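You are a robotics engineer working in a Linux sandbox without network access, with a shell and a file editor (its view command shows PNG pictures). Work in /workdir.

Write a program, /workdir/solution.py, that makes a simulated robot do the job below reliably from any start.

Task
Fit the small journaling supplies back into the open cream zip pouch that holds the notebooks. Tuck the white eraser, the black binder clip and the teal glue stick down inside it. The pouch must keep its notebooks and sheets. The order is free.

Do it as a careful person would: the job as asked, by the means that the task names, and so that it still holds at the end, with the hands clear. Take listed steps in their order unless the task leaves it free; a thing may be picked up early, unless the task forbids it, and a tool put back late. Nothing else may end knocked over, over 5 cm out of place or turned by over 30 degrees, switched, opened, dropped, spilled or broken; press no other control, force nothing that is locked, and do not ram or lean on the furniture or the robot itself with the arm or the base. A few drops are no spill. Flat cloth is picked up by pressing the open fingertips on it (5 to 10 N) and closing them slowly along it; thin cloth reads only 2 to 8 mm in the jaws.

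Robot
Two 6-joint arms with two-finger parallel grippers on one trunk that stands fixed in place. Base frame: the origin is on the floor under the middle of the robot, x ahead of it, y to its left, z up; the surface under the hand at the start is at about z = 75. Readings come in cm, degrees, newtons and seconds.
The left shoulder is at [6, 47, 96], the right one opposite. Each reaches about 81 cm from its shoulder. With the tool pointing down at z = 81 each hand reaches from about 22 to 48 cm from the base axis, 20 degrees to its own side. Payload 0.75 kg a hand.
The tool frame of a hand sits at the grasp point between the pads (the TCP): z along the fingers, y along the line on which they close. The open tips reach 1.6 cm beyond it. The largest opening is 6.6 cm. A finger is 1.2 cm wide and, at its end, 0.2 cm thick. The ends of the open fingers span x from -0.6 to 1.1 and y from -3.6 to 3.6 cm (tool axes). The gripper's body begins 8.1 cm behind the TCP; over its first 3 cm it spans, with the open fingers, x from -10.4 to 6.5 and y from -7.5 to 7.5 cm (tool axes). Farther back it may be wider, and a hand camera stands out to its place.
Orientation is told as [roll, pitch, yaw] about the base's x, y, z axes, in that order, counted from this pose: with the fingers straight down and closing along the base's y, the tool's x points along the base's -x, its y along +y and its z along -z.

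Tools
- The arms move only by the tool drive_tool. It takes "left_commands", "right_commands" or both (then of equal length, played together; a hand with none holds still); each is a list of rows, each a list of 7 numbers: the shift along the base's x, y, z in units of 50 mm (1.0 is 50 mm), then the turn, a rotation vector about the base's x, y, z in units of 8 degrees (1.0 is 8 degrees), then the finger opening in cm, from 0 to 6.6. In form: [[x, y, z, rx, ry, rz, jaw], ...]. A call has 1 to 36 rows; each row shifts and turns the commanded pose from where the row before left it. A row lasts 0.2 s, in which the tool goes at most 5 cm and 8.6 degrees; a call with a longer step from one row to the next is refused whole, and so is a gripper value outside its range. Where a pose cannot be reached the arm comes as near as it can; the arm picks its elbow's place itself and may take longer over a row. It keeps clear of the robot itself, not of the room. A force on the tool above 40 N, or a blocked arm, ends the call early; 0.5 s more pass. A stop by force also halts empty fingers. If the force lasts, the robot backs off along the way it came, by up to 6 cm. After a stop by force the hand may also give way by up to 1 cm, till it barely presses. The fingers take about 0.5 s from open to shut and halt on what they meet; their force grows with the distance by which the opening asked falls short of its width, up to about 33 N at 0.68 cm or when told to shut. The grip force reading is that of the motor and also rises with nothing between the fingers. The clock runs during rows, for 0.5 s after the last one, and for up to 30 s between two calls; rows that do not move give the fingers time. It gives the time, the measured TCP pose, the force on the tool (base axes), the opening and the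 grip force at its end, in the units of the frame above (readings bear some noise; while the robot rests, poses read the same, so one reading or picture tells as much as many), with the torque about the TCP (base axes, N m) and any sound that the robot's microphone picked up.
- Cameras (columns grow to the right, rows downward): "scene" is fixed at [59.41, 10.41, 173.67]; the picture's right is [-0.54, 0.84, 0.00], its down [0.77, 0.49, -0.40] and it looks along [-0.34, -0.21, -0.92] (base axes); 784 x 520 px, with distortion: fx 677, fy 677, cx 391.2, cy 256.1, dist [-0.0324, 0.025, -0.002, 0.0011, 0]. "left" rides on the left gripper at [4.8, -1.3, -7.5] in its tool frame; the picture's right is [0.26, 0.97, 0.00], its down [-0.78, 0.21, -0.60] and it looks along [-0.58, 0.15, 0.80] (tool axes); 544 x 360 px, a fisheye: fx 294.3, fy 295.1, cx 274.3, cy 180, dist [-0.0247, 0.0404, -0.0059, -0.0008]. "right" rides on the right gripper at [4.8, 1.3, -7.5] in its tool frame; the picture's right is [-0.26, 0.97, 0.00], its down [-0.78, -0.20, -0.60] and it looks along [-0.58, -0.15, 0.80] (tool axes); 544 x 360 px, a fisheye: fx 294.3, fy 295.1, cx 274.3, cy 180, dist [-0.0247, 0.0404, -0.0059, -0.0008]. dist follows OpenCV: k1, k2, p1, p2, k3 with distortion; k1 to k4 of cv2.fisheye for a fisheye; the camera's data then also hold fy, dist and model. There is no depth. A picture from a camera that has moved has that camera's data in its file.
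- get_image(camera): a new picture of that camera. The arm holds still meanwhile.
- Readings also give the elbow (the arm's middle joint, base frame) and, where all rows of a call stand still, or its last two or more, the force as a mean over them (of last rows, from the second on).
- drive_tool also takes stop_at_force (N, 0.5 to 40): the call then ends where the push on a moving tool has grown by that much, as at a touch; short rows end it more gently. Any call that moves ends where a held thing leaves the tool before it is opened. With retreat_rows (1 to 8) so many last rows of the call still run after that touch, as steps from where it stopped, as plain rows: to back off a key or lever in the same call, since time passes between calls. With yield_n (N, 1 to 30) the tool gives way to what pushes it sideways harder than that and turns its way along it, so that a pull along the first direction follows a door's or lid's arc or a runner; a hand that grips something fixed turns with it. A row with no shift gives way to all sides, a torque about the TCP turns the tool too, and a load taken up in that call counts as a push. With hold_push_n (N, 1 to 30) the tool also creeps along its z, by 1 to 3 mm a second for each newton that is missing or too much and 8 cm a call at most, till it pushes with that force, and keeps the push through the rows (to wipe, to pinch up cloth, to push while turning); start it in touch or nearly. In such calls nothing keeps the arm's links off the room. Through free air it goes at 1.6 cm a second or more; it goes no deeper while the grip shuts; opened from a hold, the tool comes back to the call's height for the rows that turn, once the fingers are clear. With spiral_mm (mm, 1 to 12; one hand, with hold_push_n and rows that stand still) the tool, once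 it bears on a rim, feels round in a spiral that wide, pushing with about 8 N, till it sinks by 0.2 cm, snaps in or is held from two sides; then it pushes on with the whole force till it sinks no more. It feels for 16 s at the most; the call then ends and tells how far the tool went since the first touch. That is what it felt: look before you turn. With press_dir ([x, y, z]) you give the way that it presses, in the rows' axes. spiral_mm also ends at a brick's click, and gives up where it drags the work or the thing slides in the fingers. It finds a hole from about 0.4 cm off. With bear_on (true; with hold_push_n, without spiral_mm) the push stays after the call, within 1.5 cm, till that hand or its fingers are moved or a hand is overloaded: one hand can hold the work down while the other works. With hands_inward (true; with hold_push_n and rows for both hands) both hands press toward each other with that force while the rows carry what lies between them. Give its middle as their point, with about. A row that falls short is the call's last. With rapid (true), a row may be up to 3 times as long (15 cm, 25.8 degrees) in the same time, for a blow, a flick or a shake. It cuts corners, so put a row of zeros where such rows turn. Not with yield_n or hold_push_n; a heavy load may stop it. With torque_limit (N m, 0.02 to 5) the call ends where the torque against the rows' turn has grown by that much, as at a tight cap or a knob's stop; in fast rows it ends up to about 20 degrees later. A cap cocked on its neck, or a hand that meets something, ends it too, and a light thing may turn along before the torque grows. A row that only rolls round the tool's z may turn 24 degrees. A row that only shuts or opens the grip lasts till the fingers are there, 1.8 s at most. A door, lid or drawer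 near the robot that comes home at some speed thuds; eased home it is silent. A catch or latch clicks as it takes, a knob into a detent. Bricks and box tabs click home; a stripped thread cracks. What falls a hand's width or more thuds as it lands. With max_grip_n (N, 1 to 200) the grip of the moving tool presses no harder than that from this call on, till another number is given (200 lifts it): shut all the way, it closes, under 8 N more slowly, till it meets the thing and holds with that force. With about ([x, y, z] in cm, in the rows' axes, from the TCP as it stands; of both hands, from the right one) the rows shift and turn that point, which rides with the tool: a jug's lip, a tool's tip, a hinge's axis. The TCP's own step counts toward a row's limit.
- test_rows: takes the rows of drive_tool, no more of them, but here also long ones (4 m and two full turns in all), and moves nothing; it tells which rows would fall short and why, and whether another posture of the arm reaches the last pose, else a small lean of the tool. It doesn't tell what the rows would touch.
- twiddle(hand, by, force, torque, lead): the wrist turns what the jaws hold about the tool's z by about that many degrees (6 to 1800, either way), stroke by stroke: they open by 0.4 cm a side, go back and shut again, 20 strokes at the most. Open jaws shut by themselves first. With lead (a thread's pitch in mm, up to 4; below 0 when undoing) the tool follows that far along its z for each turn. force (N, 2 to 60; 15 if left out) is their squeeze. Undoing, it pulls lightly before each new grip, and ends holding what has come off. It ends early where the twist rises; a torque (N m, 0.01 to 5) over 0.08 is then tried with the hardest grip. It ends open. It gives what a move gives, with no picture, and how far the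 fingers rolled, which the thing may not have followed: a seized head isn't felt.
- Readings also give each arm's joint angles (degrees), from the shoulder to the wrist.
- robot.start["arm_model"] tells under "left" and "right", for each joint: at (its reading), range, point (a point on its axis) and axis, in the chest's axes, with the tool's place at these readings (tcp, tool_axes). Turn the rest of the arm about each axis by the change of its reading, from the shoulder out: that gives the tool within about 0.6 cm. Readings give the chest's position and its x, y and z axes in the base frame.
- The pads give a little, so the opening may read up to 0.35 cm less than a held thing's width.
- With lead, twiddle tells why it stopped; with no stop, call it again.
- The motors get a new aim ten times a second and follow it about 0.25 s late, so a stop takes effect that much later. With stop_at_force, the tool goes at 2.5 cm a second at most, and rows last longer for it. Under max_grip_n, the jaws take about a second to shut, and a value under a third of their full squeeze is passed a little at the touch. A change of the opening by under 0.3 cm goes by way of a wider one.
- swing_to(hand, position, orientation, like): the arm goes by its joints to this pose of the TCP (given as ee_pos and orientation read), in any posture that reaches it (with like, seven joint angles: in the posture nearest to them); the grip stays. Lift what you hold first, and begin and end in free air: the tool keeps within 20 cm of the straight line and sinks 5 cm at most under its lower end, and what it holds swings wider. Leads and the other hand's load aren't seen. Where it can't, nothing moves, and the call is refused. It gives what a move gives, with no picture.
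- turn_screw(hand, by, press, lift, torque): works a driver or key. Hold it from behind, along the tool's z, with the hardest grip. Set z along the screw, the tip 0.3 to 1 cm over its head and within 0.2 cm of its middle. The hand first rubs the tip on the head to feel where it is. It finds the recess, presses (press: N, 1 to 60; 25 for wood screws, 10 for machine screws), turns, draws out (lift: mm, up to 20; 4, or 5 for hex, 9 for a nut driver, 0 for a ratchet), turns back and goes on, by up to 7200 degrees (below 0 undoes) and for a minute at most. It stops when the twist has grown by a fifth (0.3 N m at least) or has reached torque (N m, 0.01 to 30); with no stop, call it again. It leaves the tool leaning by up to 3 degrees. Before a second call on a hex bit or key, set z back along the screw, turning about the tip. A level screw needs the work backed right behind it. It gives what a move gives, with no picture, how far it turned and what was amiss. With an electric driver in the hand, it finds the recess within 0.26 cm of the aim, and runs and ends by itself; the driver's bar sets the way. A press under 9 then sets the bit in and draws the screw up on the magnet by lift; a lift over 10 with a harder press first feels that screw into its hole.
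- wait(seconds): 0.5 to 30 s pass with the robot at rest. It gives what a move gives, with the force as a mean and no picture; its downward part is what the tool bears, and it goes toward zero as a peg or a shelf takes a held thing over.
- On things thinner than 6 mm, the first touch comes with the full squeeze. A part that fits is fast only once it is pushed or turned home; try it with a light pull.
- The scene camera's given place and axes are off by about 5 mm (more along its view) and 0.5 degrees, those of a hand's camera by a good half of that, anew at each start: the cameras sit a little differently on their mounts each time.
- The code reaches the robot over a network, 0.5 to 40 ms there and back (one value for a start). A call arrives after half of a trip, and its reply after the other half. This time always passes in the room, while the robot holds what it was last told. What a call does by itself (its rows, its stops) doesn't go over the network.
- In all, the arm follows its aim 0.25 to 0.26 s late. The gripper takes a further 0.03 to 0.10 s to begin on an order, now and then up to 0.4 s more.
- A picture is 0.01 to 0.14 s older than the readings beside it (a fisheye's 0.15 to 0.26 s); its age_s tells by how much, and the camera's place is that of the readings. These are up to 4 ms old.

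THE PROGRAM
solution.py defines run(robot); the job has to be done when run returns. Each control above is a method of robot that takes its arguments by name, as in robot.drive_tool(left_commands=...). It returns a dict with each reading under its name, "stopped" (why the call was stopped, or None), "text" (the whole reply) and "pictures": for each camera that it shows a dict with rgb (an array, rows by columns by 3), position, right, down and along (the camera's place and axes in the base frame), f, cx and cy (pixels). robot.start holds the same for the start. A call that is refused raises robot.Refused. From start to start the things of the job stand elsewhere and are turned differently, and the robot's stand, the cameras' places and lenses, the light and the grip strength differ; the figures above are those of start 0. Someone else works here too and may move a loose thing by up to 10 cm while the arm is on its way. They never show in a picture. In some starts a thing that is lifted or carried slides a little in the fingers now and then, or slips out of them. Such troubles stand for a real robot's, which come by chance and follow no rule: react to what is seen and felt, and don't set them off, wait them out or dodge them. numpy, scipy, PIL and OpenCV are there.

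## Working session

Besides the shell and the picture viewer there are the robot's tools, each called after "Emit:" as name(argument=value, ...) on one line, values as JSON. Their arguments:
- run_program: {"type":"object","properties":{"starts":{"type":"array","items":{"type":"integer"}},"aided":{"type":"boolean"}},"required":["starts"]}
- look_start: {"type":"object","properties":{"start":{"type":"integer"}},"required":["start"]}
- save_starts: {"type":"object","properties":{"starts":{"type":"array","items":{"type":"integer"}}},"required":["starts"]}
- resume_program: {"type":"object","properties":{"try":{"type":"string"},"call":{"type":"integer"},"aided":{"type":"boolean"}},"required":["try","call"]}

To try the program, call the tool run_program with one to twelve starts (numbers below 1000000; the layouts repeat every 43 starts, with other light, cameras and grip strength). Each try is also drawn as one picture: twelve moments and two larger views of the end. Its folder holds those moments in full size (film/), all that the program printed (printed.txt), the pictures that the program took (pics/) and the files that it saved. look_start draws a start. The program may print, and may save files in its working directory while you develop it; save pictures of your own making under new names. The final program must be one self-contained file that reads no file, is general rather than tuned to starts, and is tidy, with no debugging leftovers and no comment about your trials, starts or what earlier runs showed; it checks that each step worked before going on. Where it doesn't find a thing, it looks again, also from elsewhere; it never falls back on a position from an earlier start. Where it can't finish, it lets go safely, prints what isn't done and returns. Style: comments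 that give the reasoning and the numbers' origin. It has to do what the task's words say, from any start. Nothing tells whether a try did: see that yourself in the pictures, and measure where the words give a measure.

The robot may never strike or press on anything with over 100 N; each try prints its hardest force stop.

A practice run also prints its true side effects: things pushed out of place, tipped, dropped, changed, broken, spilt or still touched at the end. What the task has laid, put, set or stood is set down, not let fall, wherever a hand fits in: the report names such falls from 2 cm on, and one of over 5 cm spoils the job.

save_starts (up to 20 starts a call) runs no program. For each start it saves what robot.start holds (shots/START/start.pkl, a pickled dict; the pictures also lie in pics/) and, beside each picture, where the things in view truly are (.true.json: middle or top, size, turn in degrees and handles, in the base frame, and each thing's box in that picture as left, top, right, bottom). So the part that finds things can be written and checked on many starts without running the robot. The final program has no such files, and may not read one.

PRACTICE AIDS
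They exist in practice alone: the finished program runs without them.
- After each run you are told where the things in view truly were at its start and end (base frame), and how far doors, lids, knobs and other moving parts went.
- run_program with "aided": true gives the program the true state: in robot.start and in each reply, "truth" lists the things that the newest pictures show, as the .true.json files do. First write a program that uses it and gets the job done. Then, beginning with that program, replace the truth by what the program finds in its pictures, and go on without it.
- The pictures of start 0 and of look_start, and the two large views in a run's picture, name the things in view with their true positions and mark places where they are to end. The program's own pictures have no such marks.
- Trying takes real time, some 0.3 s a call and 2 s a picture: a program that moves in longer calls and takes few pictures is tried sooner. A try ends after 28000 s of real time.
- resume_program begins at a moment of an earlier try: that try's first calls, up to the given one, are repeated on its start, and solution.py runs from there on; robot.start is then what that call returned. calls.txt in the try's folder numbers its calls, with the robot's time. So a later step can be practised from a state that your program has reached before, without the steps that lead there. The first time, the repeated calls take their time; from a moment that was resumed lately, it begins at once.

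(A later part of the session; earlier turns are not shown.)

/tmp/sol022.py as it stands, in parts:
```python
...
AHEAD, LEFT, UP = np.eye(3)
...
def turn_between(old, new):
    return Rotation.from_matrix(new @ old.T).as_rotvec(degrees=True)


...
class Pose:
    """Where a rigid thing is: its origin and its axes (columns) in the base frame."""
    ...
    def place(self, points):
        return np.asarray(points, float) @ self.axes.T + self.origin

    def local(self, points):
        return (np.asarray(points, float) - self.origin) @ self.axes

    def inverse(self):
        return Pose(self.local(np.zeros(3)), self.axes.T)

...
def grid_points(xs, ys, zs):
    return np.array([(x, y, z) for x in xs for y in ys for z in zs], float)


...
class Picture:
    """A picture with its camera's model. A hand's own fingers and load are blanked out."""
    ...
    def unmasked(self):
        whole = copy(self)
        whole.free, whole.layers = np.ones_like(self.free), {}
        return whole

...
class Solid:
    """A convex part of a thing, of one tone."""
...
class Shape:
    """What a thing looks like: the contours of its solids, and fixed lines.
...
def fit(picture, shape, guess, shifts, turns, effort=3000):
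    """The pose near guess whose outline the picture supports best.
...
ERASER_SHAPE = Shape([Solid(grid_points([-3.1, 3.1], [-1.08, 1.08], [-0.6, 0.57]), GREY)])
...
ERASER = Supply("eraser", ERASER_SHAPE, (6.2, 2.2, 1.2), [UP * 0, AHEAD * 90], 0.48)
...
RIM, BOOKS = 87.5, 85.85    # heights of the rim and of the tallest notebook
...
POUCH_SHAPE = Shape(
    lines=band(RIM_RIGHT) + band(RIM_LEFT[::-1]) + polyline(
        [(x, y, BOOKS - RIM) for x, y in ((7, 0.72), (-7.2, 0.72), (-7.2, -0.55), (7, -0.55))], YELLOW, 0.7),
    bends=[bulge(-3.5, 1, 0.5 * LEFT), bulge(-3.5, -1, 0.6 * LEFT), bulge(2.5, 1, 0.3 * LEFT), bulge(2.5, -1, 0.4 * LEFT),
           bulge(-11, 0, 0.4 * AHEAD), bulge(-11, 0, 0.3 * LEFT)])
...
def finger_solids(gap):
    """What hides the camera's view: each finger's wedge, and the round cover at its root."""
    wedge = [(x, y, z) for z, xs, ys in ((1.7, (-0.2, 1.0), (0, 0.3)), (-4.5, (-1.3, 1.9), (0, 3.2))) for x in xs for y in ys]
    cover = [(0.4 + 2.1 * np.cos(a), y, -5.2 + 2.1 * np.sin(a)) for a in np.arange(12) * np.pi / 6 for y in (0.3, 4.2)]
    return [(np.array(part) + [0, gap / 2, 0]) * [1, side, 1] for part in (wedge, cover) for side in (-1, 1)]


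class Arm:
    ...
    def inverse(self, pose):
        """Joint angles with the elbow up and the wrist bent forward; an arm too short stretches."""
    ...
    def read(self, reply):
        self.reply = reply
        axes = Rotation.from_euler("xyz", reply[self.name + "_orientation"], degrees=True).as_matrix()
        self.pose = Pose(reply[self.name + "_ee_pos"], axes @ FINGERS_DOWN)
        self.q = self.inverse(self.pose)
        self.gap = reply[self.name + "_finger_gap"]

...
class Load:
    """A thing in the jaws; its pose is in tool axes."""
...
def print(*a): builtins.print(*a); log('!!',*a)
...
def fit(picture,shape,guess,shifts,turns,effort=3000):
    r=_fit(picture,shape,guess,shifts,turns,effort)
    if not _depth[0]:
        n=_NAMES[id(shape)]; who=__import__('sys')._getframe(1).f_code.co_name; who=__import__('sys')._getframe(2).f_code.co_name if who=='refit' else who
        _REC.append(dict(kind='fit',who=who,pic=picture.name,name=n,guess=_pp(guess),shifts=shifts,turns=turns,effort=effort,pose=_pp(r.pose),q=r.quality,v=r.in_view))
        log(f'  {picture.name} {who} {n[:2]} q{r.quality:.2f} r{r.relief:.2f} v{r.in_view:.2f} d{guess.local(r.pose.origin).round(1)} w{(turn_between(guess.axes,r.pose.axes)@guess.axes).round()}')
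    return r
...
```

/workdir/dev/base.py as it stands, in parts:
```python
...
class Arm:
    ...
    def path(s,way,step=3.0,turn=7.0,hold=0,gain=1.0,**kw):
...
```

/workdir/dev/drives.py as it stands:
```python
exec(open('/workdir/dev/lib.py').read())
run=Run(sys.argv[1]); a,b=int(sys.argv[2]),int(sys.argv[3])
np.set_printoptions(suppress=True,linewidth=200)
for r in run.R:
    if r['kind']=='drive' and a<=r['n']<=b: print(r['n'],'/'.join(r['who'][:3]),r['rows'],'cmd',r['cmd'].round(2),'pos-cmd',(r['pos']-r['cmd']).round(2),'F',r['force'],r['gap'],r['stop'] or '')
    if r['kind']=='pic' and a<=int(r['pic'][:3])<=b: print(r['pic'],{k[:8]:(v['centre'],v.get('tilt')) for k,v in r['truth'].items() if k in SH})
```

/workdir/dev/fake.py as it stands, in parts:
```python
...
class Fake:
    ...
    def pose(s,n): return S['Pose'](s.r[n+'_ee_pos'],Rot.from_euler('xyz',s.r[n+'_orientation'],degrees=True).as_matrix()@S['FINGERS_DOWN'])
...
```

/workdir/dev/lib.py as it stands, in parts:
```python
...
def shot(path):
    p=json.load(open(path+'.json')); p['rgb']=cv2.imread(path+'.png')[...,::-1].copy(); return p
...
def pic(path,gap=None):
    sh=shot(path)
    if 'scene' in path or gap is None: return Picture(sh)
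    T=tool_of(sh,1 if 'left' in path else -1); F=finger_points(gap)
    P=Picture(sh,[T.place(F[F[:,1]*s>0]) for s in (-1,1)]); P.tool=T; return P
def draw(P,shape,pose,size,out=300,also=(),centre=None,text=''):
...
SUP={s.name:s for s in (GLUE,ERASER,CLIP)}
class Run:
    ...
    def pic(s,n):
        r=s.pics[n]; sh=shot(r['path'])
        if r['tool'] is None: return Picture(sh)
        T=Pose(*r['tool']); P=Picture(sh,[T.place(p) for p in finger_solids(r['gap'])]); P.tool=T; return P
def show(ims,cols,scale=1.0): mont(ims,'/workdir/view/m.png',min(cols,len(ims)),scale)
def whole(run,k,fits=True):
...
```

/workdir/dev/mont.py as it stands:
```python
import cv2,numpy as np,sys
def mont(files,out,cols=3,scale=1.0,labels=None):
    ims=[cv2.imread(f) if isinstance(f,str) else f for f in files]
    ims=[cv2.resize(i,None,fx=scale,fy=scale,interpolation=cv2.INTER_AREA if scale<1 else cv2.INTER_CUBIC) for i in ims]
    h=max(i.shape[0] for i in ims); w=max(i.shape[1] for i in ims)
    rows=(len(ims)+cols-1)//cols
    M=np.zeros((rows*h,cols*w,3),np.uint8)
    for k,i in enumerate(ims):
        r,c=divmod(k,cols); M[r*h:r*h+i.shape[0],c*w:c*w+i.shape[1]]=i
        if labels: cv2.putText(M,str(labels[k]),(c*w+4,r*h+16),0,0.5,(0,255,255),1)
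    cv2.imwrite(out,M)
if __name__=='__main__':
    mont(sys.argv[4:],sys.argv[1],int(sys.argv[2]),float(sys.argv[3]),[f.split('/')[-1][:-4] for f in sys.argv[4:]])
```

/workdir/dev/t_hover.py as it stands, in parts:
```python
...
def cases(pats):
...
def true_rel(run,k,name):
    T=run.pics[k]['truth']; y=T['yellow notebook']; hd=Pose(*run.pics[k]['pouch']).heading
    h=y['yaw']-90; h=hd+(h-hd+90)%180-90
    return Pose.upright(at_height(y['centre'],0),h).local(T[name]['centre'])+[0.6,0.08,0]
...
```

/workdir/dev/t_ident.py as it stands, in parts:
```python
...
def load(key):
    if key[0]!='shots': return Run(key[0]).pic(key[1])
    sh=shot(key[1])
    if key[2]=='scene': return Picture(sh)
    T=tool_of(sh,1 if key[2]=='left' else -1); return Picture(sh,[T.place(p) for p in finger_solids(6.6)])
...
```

View /workdir/view/m.png

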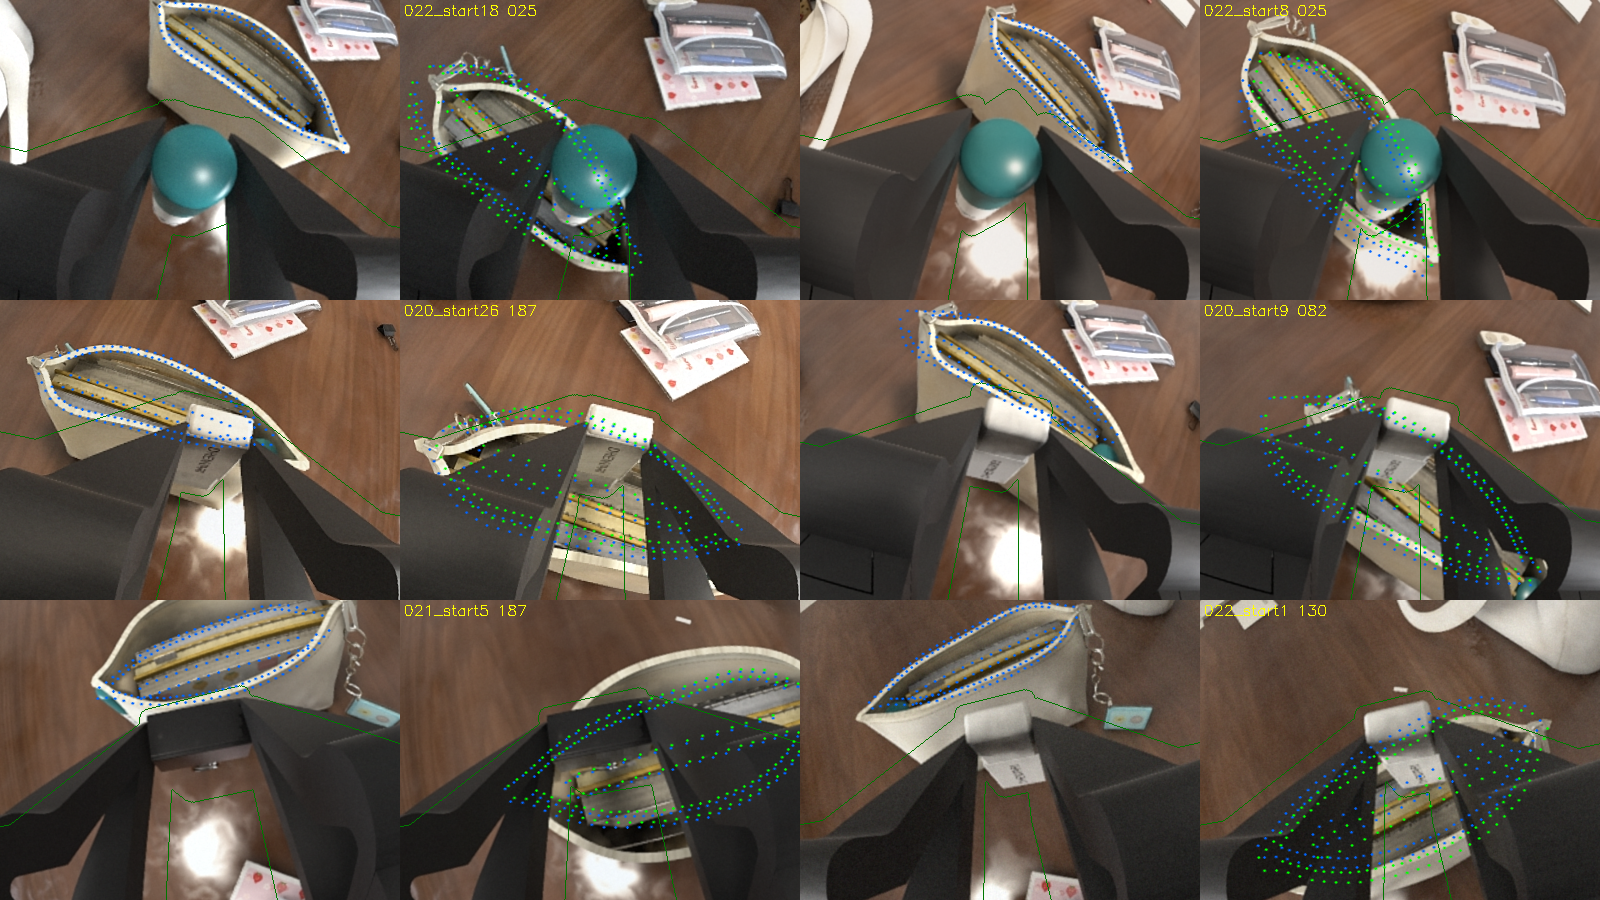

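```bash
cd /workdir && cat > /tmp/h2.py <<'E'
exec(open('/workdir/dev/t_hover.py').read().split("if __name__")[0])
def masked2(run,k,widen,shrink):
    r=run.pics[k]; T=Pose(*r['tool']); L=Load(SUP[r['load'][0]],Pose(*r['load'][1]))
    C=L.pose.origin+(L.corners-L.pose.origin)*shrink
    return Picture(shot(r['path']),map(T.place,finger_solids(r['gap']+widen)+[C])),T,L
V=eval(sys.argv[1]); rows={v:[] for v in V}; names=[]
for run,f,g in cases(['021','022']):
    if (run.name,g['pic'][:3])==('021_start5','187'): continue
    old=Pose(*f['pose']); tr=true_rel(run,g['pic'],g['name']); names.append(run.name[1:]+' '+g['pic']+' '+g['name'][:2])
    for v in V:
        widen,shrink,lat,tilt,eff=v
        P,T,L=masked2(run,g['pic'],widen,shrink); c=Pose(*g['pose']).origin if g['q']>0.75*L.supply.quality else (T@L.pose).origin
        seen=fit(P,POUCH_SHAPE,old,np.eye(3)*lat,np.diag([tilt,tilt,2]),eff); p=seen.pose
        e=p.local(c)+RIM*UP-tr; ray=(T.place(L.foot)-P.camera.origin)@p.axes
        rows[v].append([*(e-ray*e[2]/ray[2])[:2],e[2],seen.quality*10,seen.in_view*10])
for i,n in enumerate(names): print(n.ljust(24),*[np.array(rows[v][i]) for v in V])
np.set_printoptions(precision=2)
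for v in V:
    R=np.array(rows[v]); print(v,R.mean(0),R.std(0),np.abs(R).max(0)[:3])
E
export OMP_NUM_THREADS=1; (python /tmp/h2.py "[(0,1,0.7,1.5,8000),(0.6,1,0.7,1.5,8000)]" > /tmp/o1 &  python /tmp/h2.py "[(1.0,0.9,0.7,1.5,8000),(1.0,0.9,0.7,0.5,8000)]" > /tmp/o2; wait); paste <(cut -c1-200 /tmp/o1 | head -n -2) <(cut -c25-200 /tmp/o2| head -n -2) | tr -s ' '; tail -qn2 /tmp/o1 /tmp/o2
```

```text
21_start1 024_right gl [ 0.4 -0.2 0.2 5.5 2.9] [ 0.5 -0.2 0.1 5.8 3. ]	 [ 0.7 -0.2 0. 5.3 3.3] [ 0.7 -0.3 0.1 5.3 3.3]
21_start1 246_right bi [-0.1 -0.8 0.4 5.2 3.7] [ 0.1 -0.8 0.2 4.9 3.8]	 [ 0.5 -0.8 -0.2 4.7 4. ] [ 0.6 -0.8 -0.1 4.6 4. ]
21_start10 041_left gl [ 0.3 0. -0. 6.9 3.2] [ 0. -0.1 0.1 6.5 3.6]	 [0.1 0. 0.2 6.4 3.7] [0. 0. 0.3 6.5 3.6]
21_start10 111_right er [ 0.4 -0.3 0.5 3.2 1.6] [ 0. -0.2 1. 3.5 1.7]	 [ 0.1 -0.2 0.9 3.1 1.8] [ 0. -0.2 0.8 3.1 1.8]
21_start10 219_right bi [ 0.9 0.2 -0.5 4.3 2.7] [ 1.3 0.1 -0.7 4.2 2.8]	 [ 1.4 0. -0.8 4.4 2.9] [ 1.1 0.1 -0.7 4.3 3. ]
21_start11 027_left gl [0.1 0. 0.4 6.3 3.6] [0.1 0.1 0.3 6.2 3.7]	 [0.3 0. 0.3 6. 4.2] [0.3 0.1 0.3 6. 4.2]
21_start11 137_right er [-0.4 -0.4 0.2 3. 1.6] [-0.5 -0.3 0.1 3.5 1.9]	 [-0.6 -0.3 0.1 4. 2.2] [-0.5 -0.3 0.1 4. 2.2]
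21_start11 279_right bi [ 0.2 0.2 -0.5 4.8 2.9] [ 0.1 0.4 -0.8 4. 2.9]	 [ 0.3 0.3 -0.8 4.3 3.1] [ 0.3 0.3 -0.9 4.4 3.1]
21_start13 025_left gl [-0.3 -0.2 0.4 6.2 3.4] [ 0.1 -0.1 0.1 6.2 3.5]	 [-0.3 -0. 0.1 5.9 3.7] [-0.2 -0.1 0.4 5.7 3.8]
21_start13 128_right er [-0.4 -0.2 0.6 4.3 2.1] [-0.6 -0.2 1. 4.9 2.4]	 [-0.6 -0.2 0.9 5.1 2.6] [-0.5 -0.2 0.7 4.7 2.6]
21_start13 206_right bi [-0.1 -0.1 1. 4.9 3.1] [-0. -0.1 1.1 5. 3.2]	 [-0.1 -0.1 1. 5.1 3.4] [-0. -0.1 1.1 5. 3.4]
21_start4 024_left gl [ 0.1 -0.2 0.2 6.7 4.1] [ 0.1 -0.1 0.1 6.6 4.2]	 [ 0.3 -0.2 0.1 6.2 4.9] [ 0.3 -0.2 0.1 6.1 4.9]
21_start5 026_right gl [ 0.7 0. -0.1 5.1 3.6] [ 0.7 -0.1 -0. 5.4 3.7]	 [ 0.8 -0.1 -0.2 5.3 3.9] [ 0.9 -0.1 -0.1 5.4 3.8]
21_start5 096_right er [ 0.4 -0.6 0.2 3.4 1.7] [ 0.3 -0.5 0.2 3.9 2.1]	 [ 0.7 -0.7 0.1 4.3 2.2] [ 0.6 -0.7 0. 4.2 2.2]
21_start6 023_left gl [ 0.5 0.1 -0.2 6.5 3.4] [ 0.3 -0.1 0.1 6.2 3.7]	 [ 0.3 -0.1 0.2 5.8 4. ] [ 0.3 -0.2 0.2 5.8 4. ]
21_start6 117_right er [ 0.1 -0.3 0.2 3.9 1.9] [-0.3 -0.6 1. 3.7 1.8]	 [-0.3 -0.5 0.8 3.6 2. ] [-0.2 -0.2 0.4 2.3 1.9]
21_start6 176_right bi [ 0.7 0.5 -0.6 4.5 2.6] [ 0.8 0.5 -0.9 4.7 2.8]	 [ 1.2 0.4 -0.9 5. 3. ] [ 1.2 0.4 -0.8 4.9 2.9]
21_start8 024_left gl [-0.1 -0.1 0.1 7. 4.1] [-0.1 -0.1 0.2 6.9 4.6]	 [-0.2 -0.1 0.1 6.8 4.9] [-0.4 -0.1 0.2 6.8 4.9]
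22_start1 024_right gl [ 0.2 -0.3 0.2 6.4 3.5] [ 0.4 -0.3 0.3 6. 3.7]	 [ 0.3 -0.3 0.4 5.8 3.7] [ 0.3 -0.3 0.3 5.8 3.8]
22_start1 130_right er [ 0.3 -0.6 0.4 2.4 1.4] [-0.1 -0.6 0.6 2.8 1.7]	 [ 0.2 -0.6 0.3 2.9 1.9] [ 0.1 -0.6 0.3 3. 1.9]
22_start1 214_right bi [ 0.9 0.1 -0.4 5.3 3.8] [ 1. 0.5 -0.4 4.5 3.8]	 [ 1. 0.2 -0.4 4.6 4.1] [ 1.1 0.2 -0.4 4.6 4. ]
22_start15 027_left gl [ 0.1 -0. 0.4 6.2 3.7] [0.6 0. 0. 5.7 4. ]	 [ 0.2 -0.1 0.4 5.8 4.1] [ 0.3 -0.1 0.4 5.8 4.2]
22_start15 097_right er [ 0.1 -0.9 1. 3.9 2.2] [ 0.1 -0.9 1.1 3.8 2.3]	 [-0.1 -0.9 1.3 4.3 2.6] [-0.1 -0.9 1.3 4.3 2.6]
22_start17 032_left gl [ 0.1 -0.1 0.2 6.7 3.8] [-0. 0.1 -0.3 6.4 3.9]	 [ 0.1 -0.1 0. 5.6 4.2] [ 0.2 -0.1 0.3 5.8 4.2]
22_start17 123_right er [-0.1 0.1 0.2 2.9 1.7] [-0.2 0.1 0.1 3.1 2. ]	 [-0.3 0.1 0. 3.1 2.3] [-0.3 -0.2 0.8 3.9 2. ]
22_start17 294_right bi [ 0.2 -0. -0.8 5.2 3.6] [ 0.2 -0. -0.7 5.1 3.6]	 [ 0.3 0. -0.8 4.6 4. ] [ 0.3 0. -0.8 4.6 4. ]
22_start17 317_right bi [ 0.5 -0.1 -0.7 5.5 3.9] [ 0.2 0. -0.7 5.2 4.2]	 [ 0.7 -0. -0.8 4.8 4.4] [ 0.4 -0. -0.8 5.2 4.2]
22_start18 025_left gl [-0. 0.4 -0.1 6.8 3.4] [-0.5 0.1 0.3 6.1 3.9]	 [-0.1 0.3 0. 5.7 4. ] [ 0.1 0.4 -0.1 5.8 3.9]
22_start19 024_left gl [0. 0. 0.2 6.8 4.2] [ 0.2 -0.1 0.3 6.5 4.3]	 [ 0.1 -0. 0.2 6.5 4.3] [ 0.1 -0. 0.3 6.5 4.3]
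22_start19 173_right er [ 0.7 0.3 -0.7 3.4 2.5] [ 0.2 1.1 -1.1 3.7 3. ]	 [ 0.2 1.1 -1. 3.7 3.3] [ 0.2 1.1 -1.1 3.6 3.4]
22_start19 415_left bi [ 0.8 0. -0.7 5.4 4.1] [ 0.7 0. -0.5 5.2 4.2]	 [ 0.7 -0.1 -0.5 4.5 4.7] [ 0.8 -0. -0.6 4.4 4.7]
22_start4 023_left gl [ 0.2 -0.1 0.1 6.8 4. ] [-0. -0.1 0.2 6.5 4.1]	 [ 0.2 -0.1 0.2 6.2 4.4] [ 0.3 -0.1 0.2 6.1 4.4]
22_start4 255_left bi [-0.3 -0.1 0. 5.4 4. ] [-0.3 -0.1 0.2 5.4 4.3]	 [-0.1 -0.1 0.1 5.2 4.5] [-0.3 -0.2 0.2 4.9 4.5]
22_start5 025_right gl [ 0.8 -0.3 0.1 5.4 3.5] [ 0.9 -0.2 -0.2 5.3 3.7]	 [ 1. -0.2 -0.2 5.6 3.7] [ 1. -0.3 -0.1 5.6 3.8]
22_start5 103_right er [ 1. -0.4 -0.4 2.8 1.7] [ 0.7 -0.4 0.2 3.6 1.9]	 [ 1.1 -0.5 -0.3 3.6 2.1] [ 1.1 -0.5 -0.2 3.6 2.1]
22_start5 196_right bi [ 1. 0.1 -0.4 5.1 3.4] [ 1.1 0. -0.6 5.3 3.5]	 [ 1.3 -0.1 -0.7 5.4 3.5] [ 1.2 -0.1 -0.7 5.3 3.6]
22_start8 025_left gl [-0.2 -0.2 0.1 7. 4.4] [-0.2 -0.1 0.3 6.9 4.7]	 [-0.1 -0.3 0.2 6.9 5. ] [-0.1 -0.2 -0. 6.8 5. ]
22_start8 142_right er [-0.1 -0.5 0.9 2.8 1.7] [-0.2 -0.6 0.9 3. 2.1]	 [-0.3 -0.4 1. 3.1 2.4] [-0.2 -0.4 0.9 3.1 2.5]
22_start8 229_right bi [0.5 0.1 0.2 5.2 3.2] [0.6 0. 0.1 5.1 3.2]	 [0.5 0. 0.2 4.7 3.5] [0.5 0.1 0.2 5. 3.3]
(0, 1, 0.7, 1.5, 8000) [ 0.26 -0.12  0.06  5.1   3.07] [0.4  0.3  0.46 1.38 0.89] [1.04 0.89 1.  ]
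(0.6, 1, 0.7, 1.5, 8000) [ 0.21 -0.1   0.09  5.07  3.28] [0.45 0.35 0.56 1.17 0.87] [1.26 1.06 1.15]
(1.0, 0.9, 0.7, 1.5, 8000) [ 0.29 -0.12  0.05  4.97  3.5 ] [0.5  0.34 0.56 1.06 0.91] [1.42 1.11 1.34]
(1.0, 0.9, 0.7, 0.5, 8000) [ 0.29 -0.12  0.07  4.95  3.49] [0.48 0.33 0.55 1.1  0.91] [1.24 1.05 1.34]
```

```bash
cd /workdir && cat > /tmp/v.py <<'E'
exec(open('/workdir/dev/t_hover.py').read().split("if __name__")[0])
ims=[]
for run,f,g in cases(['021','022']):
    if g['name']!='eraser': continue
    P=run.pic(g['pic']); p=Pose(*g['pose']); T=P.tool
    ims.append(draw(P,ERASER_SHAPE,p,7.5,300,also=[Pose(*g['guess'])],text=f"{run.name} q{g['q']:.2f}"))
    print(run.name,(T.inverse()@p).origin, turn_between(np.eye(3),(T.inverse()@p).axes))
show(ims,5)
E
python /tmp/v.py
```

```text
021_start10 [-1.7 -0.1  3.4] [-170.2   -1.1   56.6]
021_start11 [-1.7 -0.3  3.8] [170.3  -1.  -54.5]
021_start13 [-1.7  0.1  3.6] [  -0.2 -138.4    0.3]
021_start5 [-1.9 -0.2  3.5] [-166.9   -1.    64.1]
021_start6 [-1.4 -0.2  3.2] [-170.4   -2.3   57.7]
022_start1 [-1.4 -0.   2.9] [-170.    -1.2   58.2]
022_start15 [-1.6  0.2  3.1] [   0.2 -137.7   -0.5]
022_start17 [-1.7 -0.2  3.4] [-170.6   -1.3   55.8]
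022_start19 [-2.2  0.   3.7] [171.8  -0.4 -51.7]
022_start5 [-1.4 -0.2  3.6] [   0.2 -139.1   -1.5]
022_start8 [-1.3  0.3  2.3] [  -0.9 -138.     0.6]
```

View /workdir/view/m.png

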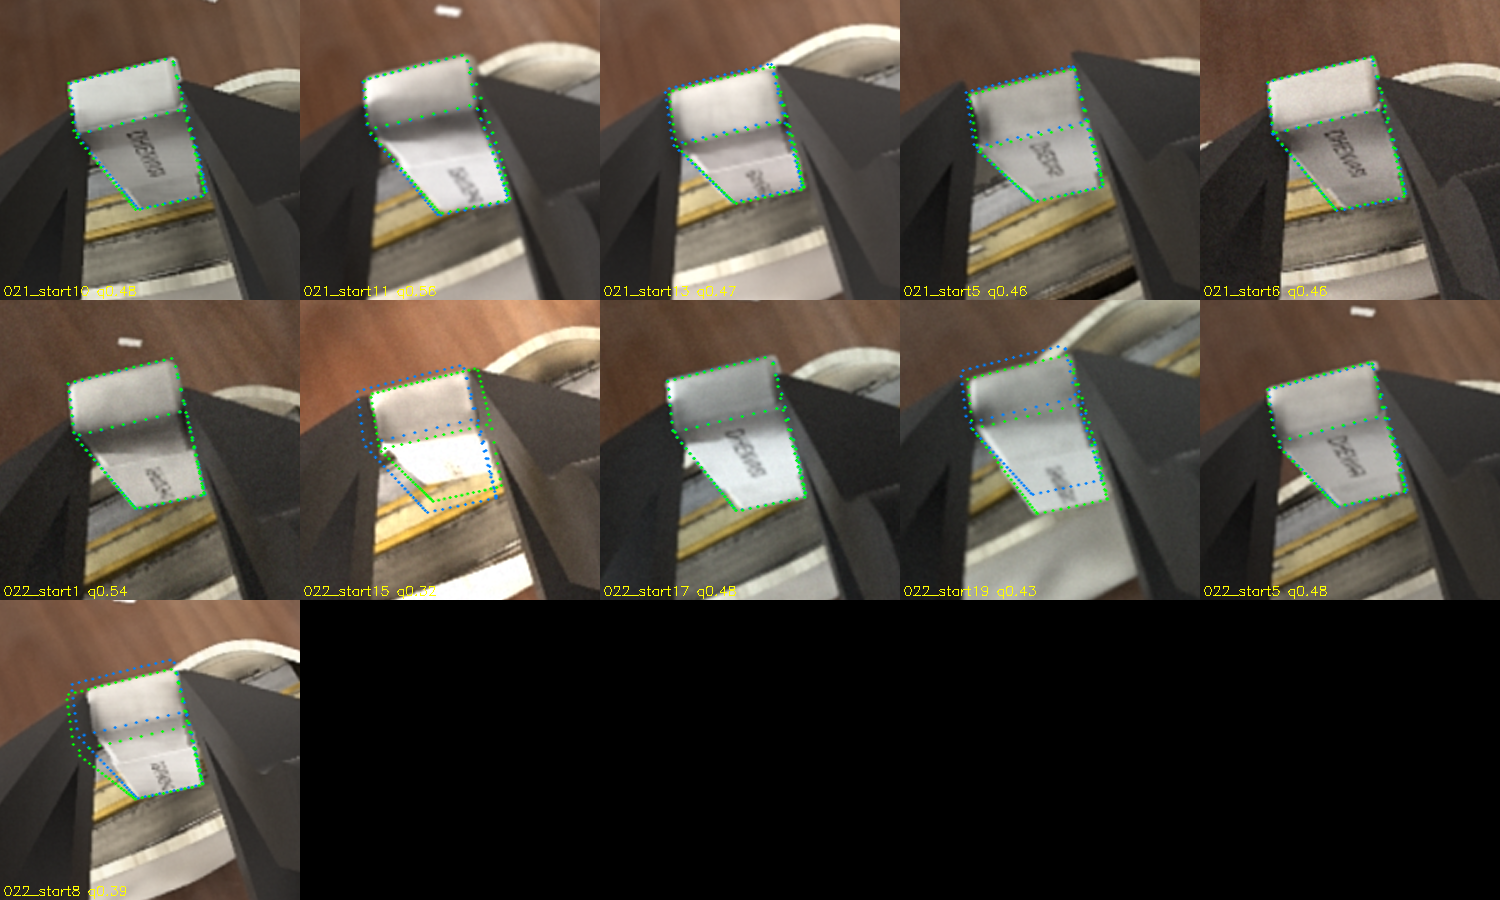

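```bash
cd /workdir && cat > /tmp/v.py <<'E'
exec(open('/workdir/dev/t_hover.py').read().split("if __name__")[0])
ims=[]
S=Shape([Solid(grid_points([-3.1, 3.1], [-1.08, 1.08], [-0.6, 0.57]), np.array(eval(sys.argv[1])))])
for run,f,g in cases(['020','021','022']):
    if g['name']!='eraser': continue
    g0=[x for x in run.fits if x['who']=='check_load' and x['pic']<g['pic']][-1]
    out=[]; load=Pose(*run.pics[g0['pic']]['load'][1])
    for k in (g0['pic'],g['pic']):
        P=run.pic(k); T=P.tool; axes=T.axes.T
        seen=fit(P.unmasked(),S,T@load,axes*[[0.5],[0.2],[0.5]],axes*[[1],[5],[1]],6000)
        new=T.inverse()@seen.pose; out+=[Load(ERASER,new).foot,round(seen.quality,2)]
        ims.append(draw(P,S,seen.pose,7.5,200,text=f"{run.name[1:]} q{seen.quality:.2f}"))
    print(run.name,Load(ERASER,load).foot,*out)
show(ims,8)
E
python /tmp/v.py "[-2.5,0,4]"
```

```text
020_start0 [-3.9 -0.   4.7] [-4.2  0.2  4.9] 0.46 [-4.   0.1  5. ] 0.55
020_start26 [-4.  -0.   4.8] [-4.2  0.5  4.2] 0.41 [-4.2  0.   4.1] 0.43
020_start9 [-3.6  0.   4.8] [-3.8  0.2  5.2] 0.54 [-3.9  0.2  5.3] 0.58
021_start10 [-3.9 -0.   4.7] [-4.3 -0.1  5.4] 0.56 [-4.2 -0.2  5.2] 0.54
021_start11 [-3.7  0.   4.7] [-4.1 -0.3  5.5] 0.5 [-4.2 -0.2  5.6] 0.61
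021_start13 [-3.8 -0.   4.7] [-3.9  0.   5.6] 0.48 [-4.   0.   5.7] 0.54
021_start5 [-4.1 -0.   4.8] [-3.9 -0.2  5.3] 0.44 [-4.2 -0.2  5.6] 0.54
021_start6 [-3.8 -0.   4.8] [-4.  -0.3  5.1] 0.49 [-3.9 -0.3  5. ] 0.52
022_start1 [-3.8  0.   4.6] [-3.9 -0.   4.9] 0.5 [-3.9 -0.   4.9] 0.62
022_start15 [-4.  -0.   4.9] [-3.7  0.1  5.8] 0.38 [-4.   0.1  6.2] 0.51
022_start17 [-4.  -0.   4.7] [-4.2 -0.3  5.3] 0.48 [-4.2 -0.3  5.2] 0.56
022_start19 [-3.9 -0.   4.9] [-4.3  0.   5.7] 0.46 [-4.7  0.   5.3] 0.52
022_start5 [-3.5 -0.   4.7] [-3.  -0.1  4.6] 0.39 [-3.7 -0.2  5.6] 0.57
022_start8 [-4.  -0.   4.8] [-3.8  0.3  4.6] 0.4 [-4.7  0.3  5.7] 0.55
```

View /workdir/view/m.png

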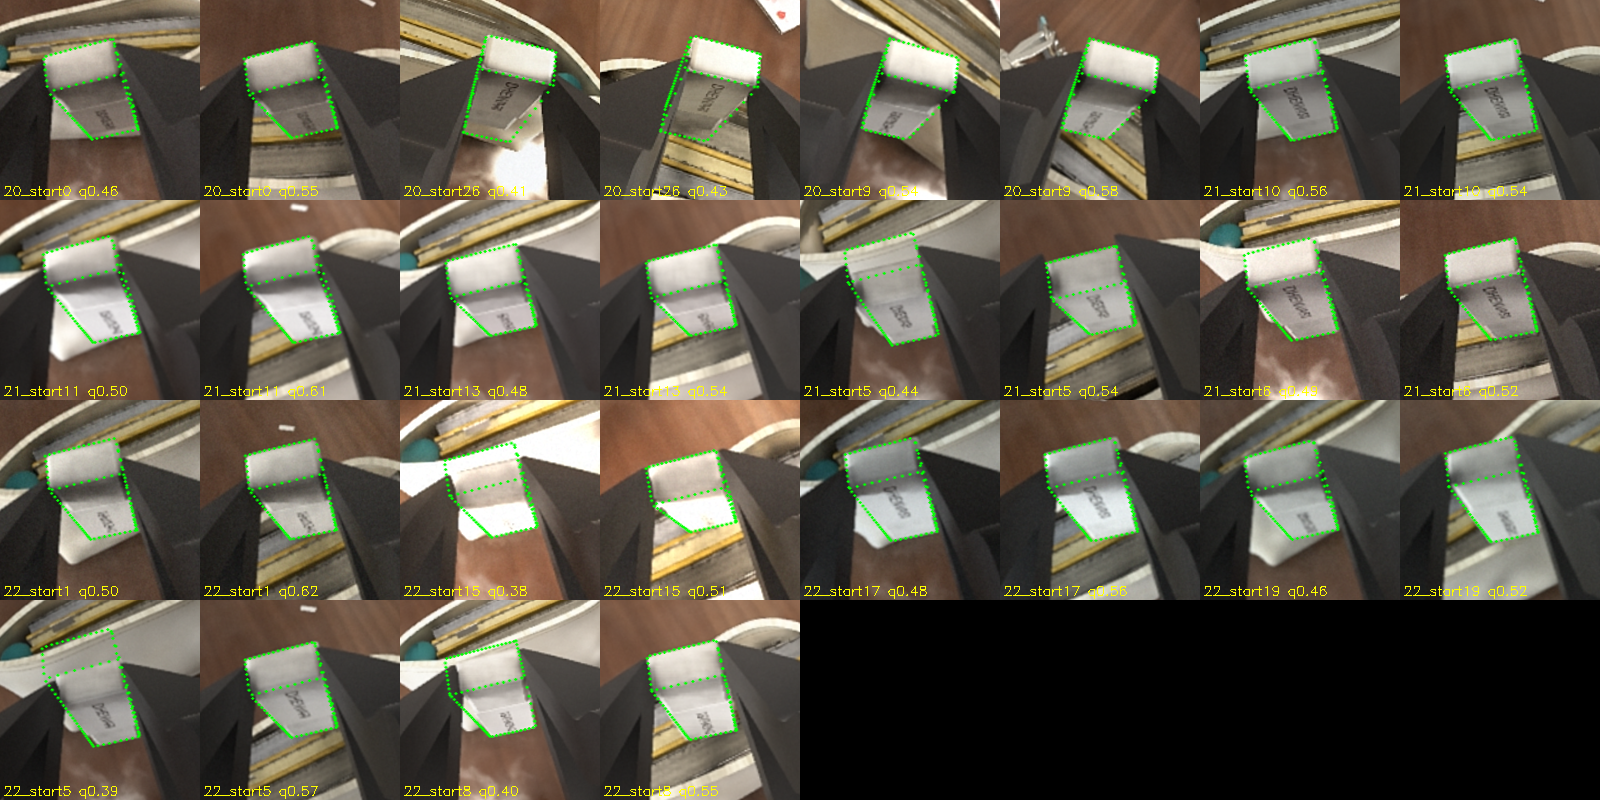

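```bash
cd /workdir && cat > /tmp/b.py <<'E'
exec(open('/workdir/dev/lib.py').read())
import os
for d in sorted(glob.glob('/workdir/runs/02[012]*')):
    R=[r for r in pickle.load(open(d+'/rec.pkl','rb'))]; out=[]; side=None
    D=[]
    for i,r in enumerate(R):
        if r['kind']=='pic' and 'scene' not in r['pic']: side=r['pic'][4]
        if r['kind']=='drive':
            if r['rows']>=7 and D and D[-1]['who'][2]=='let_go' and r['pos'][0]>45 and r['pos'][2]>91:
                dn=[x['pos'][2]-x['cmd'][2] for x in D[-12:] if x['who'][0]=='follow' and x['rows']==1][-5:]
                up=r['pos'][2]-r['cmd'][2]; lever=np.hypot(r['pos'][0]-6,r['pos'][1]-(47 if side=='l' else -47))
                out.append(f"{side}{lever:.0f} up{up:.1f} dn{np.median(dn):.1f} band{np.median(dn)-up:.1f}")
            D.append(r)
    print(os.path.basename(d).ljust(12),' | '.join(out))
E
python /tmp/b.py
```

```text
020_start0   
020_start26  
020_start5   
020_start9   
021_start1   r66 up-3.1 dn0.3 band3.4 | r67 up-2.4 dn1.0 band3.5
021_start10  l61 up-2.6 dn0.3 band3.0 | r64 up-3.1 dn-0.3 band2.8 | r62 up-2.9 dn-0.2 band2.7
021_start11  l65 up-3.2 dn0.1 band3.2 | r68 up-3.0 dn0.1 band3.1 | r66 up-2.6 dn0.7 band3.3
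021_start13  l67 up-2.8 dn0.6 band3.4 | r66 up-3.4 dn-0.5 band3.0 | r63 up-3.2 dn-0.5 band2.7
021_start4   l64 up-3.0 dn0.5 band3.5
021_start5   r60 up-2.7 dn0.4 band3.1 | r65 up-3.3 dn0.1 band3.4 | r62 up-3.2 dn-0.4 band2.8
021_start6   l64 up-3.0 dn0.6 band3.6 | r63 up-2.9 dn0.2 band3.1 | r59 up-2.5 dn0.4 band2.9
021_start8   l64 up-2.9 dn0.6 band3.4
022_start1   r67 up-3.3 dn0.2 band3.4 | r69 up-3.5 dn0.2 band3.7 | r66 up-3.2 dn0.2 band3.4
022_start15  l65 up-2.8 dn0.4 band3.1 | r68 up-3.6 dn0.8 band4.4
022_start17  l65 up-3.0 dn0.5 band3.5 | r69 up-3.3 dn0.1 band3.4 | r65 up-1.0 dn2.1 band3.2
022_start18  
022_start19  l62 up-2.7 dn0.3 band3.0 | r69 up-3.3 dn0.0 band3.3 | l67 up-0.3 dn3.3 band3.6
022_start4   l66 up-3.2 dn0.1 band3.3 | l71 up-3.4 dn0.4 band3.8
022_start5   r61 up-2.8 dn0.3 band3.1 | r66 up-3.3 dn0.2 band3.5 | r63 up-3.0 dn0.3 band3.4
022_start8   l65 up-3.1 dn0.2 band3.3 | r69 up-3.2 dn0.2 band3.4 | r66 up-3.0 dn0.4 band3.4
```

```bash
cd /workdir && awk '/== eraser/{n++} n>=1&&n<=3' runs/022_start4/log.txt | cut -c1-170 | head -48
```

```text
== eraser t=83.3
  071_scene find_pouch ca q0.53 r0.00 v1.00 d[-0.3 -0.1 -0. ] w[-0. -0.  1.]
  071_scene cand er  true [23.3, 6.3, 75.6] 97.0
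  074_left cand er 0.54/0.61@[22  6]* 0.37/0.38@[22  6]* true [23.3, 6.3, 75.6] 97.0
  074_left cand bi 0.32/0.66@[40 -2] 
  071_scene sharpened bi q0.21 r0.47 v1.00 d[-0.6  3.1 -0. ] w[ 0.  0. -2.]
  071_scene sharpened er q0.36 r-0.19 v1.00 d[-0.7  1.9 -0. ] w[0. 0. 2.]
  located [22.   6.  75.6] -85
  plan_move True 5.5 s
take right hd133 tilt19 open4.2 cost17.4 comfort9 q[ 67.  49.  71.  22.  54. -39.]
  078_right take er q0.69 r0.63 v0.88 d[-0.3  0.9  1.2] w[-1. -2.  0.]
  080_right take er q0.71 r0.67 v1.00 d[0.  0.  0.1] w[ 0. -1.  0.]
  082_right take er q0.72 r0.73 v1.00 d[ 0.  0. -0.] w[ 0. -0.  0.]
!! eraser: the grip is not sound
== eraser t=114.8
  087_scene find_pouch ca q0.53 r0.00 v1.00 d[-0.   0.1  0. ] w[ 0. -0. -0.]
  087_scene cand er  true [22.4, 6.3, 75.6] 91.0
  090_right cand er  true [22.4, 6.3, 75.6] 91.0
  094_left cand er  true [22.4, 6.3, 75.6] 91.0
  098_right cand er  true [22.4, 6.3, 75.6] 91.0
  102_left cand er 0.64/0.71@[21  5]* true [22.4, 6.3, 75.6] 91.0
  105_left cand er 0.56/0.62@[21  6]* 0.42/0.34@[21  6]* true [22.4, 6.3, 75.6] 91.0
  105_left cand bi 0.32/0.67@[40 -2] 
  087_scene sharpened bi q0.24 r0.55 v1.00 d[-0.2  3.4 -0. ] w[0. 0. 4.]
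  087_scene sharpened er q0.38 r-0.04 v1.00 d[ 0.7 -1.8 -0. ] w[0. 0. 1.]
  located [21.1  6.1 75.6] 91
  plan_move True 5.3 s
take left hd-123 tilt32 open4.2 cost25.4 comfort-3 q[ 56.  31. 113.  56.  36. -90.]
  108_left take er q0.67 r0.57 v0.88 d[ 0.2 -1.2  1. ] w[ 0.  0. -1.]
  110_left take er q0.66 r0.69 v1.00 d[ 0.1 -0.2  0. ] w[ 2. -0.  0.]
  112_left take er q0.64 r0.60 v1.00 d[-0.1  0.  -0.1] w[ 1.  1. -1.]
!! eraser: the grip is not sound
== eraser t=174.7
  118_scene find_pouch ca q0.53 r0.00 v1.00 d[-0. -0.  0.] w[ 0. -0.  0.]
  118_scene cand er  true [18.8, 6.6, 75.6] 72.0
  121_right cand er  true [18.8, 6.6, 75.6] 72.0
  125_left cand er  true [18.8, 6.6, 75.6] 72.0
  129_right cand er  true [18.8, 6.6, 75.6] 72.0
  133_left cand er  true [18.8, 6.6, 75.6] 72.0
  137_right cand er  true [18.8, 6.6, 75.6] 72.0
  141_left cand er  true [18.8, 6.6, 75.6] 72.0
  144_left cand er  true [18.8, 6.6, 75.6] 72.0
  148_right cand er  true [18.8, 6.6, 75.6] 72.0
  152_left cand er  true [18.8, 6.6, 75.6] 72.0
  156_right cand er  true [18.8, 6.6, 75.6] 72.0
  160_left cand er  true [18.8, 6.6, 75.6] 72.0
!! eraser: it is not to be seen
```

```bash
cd /workdir && python dev/drives.py 022_start4 76 86 | cut -c1-200; python dev/drives.py 022_start4 106 117| cut -c1-200; cat > /tmp/v.py <<'E'
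exec(open('/workdir/dev/lib.py').read())
run=Run('022_start4')
ims=[whole(run,k) for k in ('074_left','078_right','082_right','108_left','112_left')]
ims.append(cv2.resize(whole(run,'071_scene')[0:260,200:593],(544,360)))
show(ims,3,1.0)
E
python /tmp/v.py
```

```text
76 follow/swing/travel 12 cmd [22.52  5.04 91.36] pos-cmd [-0.45 -0.55  0.07] F [ -8.5 -18.5  -0.1] 4.19 
77 follow/line/g 6 cmd [22.44  4.7  81.59] pos-cmd [-0.22 -0.32  0.29] F [1.5 2.1 5.1] 4.19 
078_right {'glue sti': ([49.1, -4.7, 80.8], 2), 'canvas z': ([57.3, -5.6, 80.6], None), 'eraser': ([23.3, 6.3, 75.6], 0), 'binder c': ([42.2, 1.5, 75.8], 0)}
79 follow/line/g 4 cmd [23.83  6.72 80.72] pos-cmd [-0.49 -0.51 -0.07] F [ -9.7 -20.1   2.2] 4.19 
080_right {'glue sti': ([49.1, -4.7, 80.8], 2), 'canvas z': ([57.3, -5.6, 80.6], None), 'eraser': ([23.3, 6.3, 75.6], 0), 'binder c': ([42.2, 1.5, 75.8], 0)}
81 follow/line/g 7 cmd [23.35  7.36 78.69] pos-cmd [-0.12 -0.7  -0.05] F [ -7.6 -18.6   4.4] 4.19 
082_right {'glue sti': ([49.1, -4.7, 80.8], 2), 'canvas z': ([57.3, -5.6, 80.6], None), 'eraser': ([23.3, 6.3, 75.6], 0), 'binder c': ([42.2, 1.5, 75.8], 0)}
83 <genexpr>/set_jaws/take 1 cmd [23.35  7.36 78.69] pos-cmd [-0.13 -0.56 -0.05] F [ -9.9 -21.2   2.3] 0.0 
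84 <genexpr>/set_jaws/recover 1 cmd [23.35  7.36 78.69] pos-cmd [-0.04 -0.52 -0.06] F [ -9.8 -21.7   2.8] 1.49 
85 follow/line/g 8 cmd [23.43  7.55 94.99] pos-cmd [-0.1  -0.29 -2.33] F [ 3.8  6.3 -5.4] 1.49 
86 follow/swing/park 13 cmd [  2.77 -28.42 107.5 ] pos-cmd [-0.02  0.23  0.58] F [-0.1  9.7  6.5] 1.49 
106 follow/swing/travel 11 cmd [22.17  8.7  93.66] pos-cmd [-0.06  0.3  -0.59] F [  8.2 -12.3  -2.4] 4.19 
107 follow/line/g 7 cmd [21.56  8.64 81.59] pos-cmd [0.11 0.25 0.55] F [ 3.1 -2.1  6. ] 4.19 
108_left {'glue sti': ([49.1, -4.7, 80.8], 2), 'canvas z': ([57.3, -5.6, 80.6], None), 'eraser': ([22.4, 6.3, 75.6], 0), 'binder c': ([42.2, 1.5, 75.8], 0)}
109 follow/line/g 4 cmd [23.41  6.81 80.17] pos-cmd [-0.59  0.54  0.19] F [-6.6  8.9  5.6] 4.19 
110_left {'glue sti': ([49.1, -4.7, 80.8], 2), 'canvas z': ([57.3, -5.6, 80.6], None), 'eraser': ([22.4, 6.3, 75.6], 0), 'binder c': ([42.2, 1.5, 75.8], 0)}
111 follow/line/g 7 cmd [23.2   6.17 78.18] pos-cmd [-0.41  0.58  0.24] F [-5.5  8.4  5.3] 4.19 
112_left {'glue sti': ([49.1, -4.7, 80.8], 2), 'canvas z': ([57.3, -5.6, 80.6], None), 'eraser': ([22.4, 6.3, 75.6], 0), 'binder c': ([42.2, 1.5, 75.8], 0)}
113 follow/line/g 2 cmd [23.37  6.02 77.95] pos-cmd [-0.43  0.47  0.25] F [-8.7  8.6  4.7] 4.19 
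114 <genexpr>/set_jaws/take 1 cmd [23.37  6.02 77.95] pos-cmd [-0.34  0.32  0.33] F [-3.8  4.   3. ] 0.0 
115 <genexpr>/set_jaws/recover 1 cmd [23.37  6.02 77.95] pos-cmd [-0.34  0.32  0.32] F [-2.8  3.   4.2] 1.49 
116 follow/line/g 9 cmd [23.58  5.9  93.88] pos-cmd [-0.1   0.39 -1.44] F [-1.2  0.1 -9.1] 1.49 
117 follow/swing/park 10 cmd [  2.58  28.29 107.1 ] pos-cmd [-0.09 -0.18  0.52] F [-1.5 -9.8  4.7] 1.49 
```

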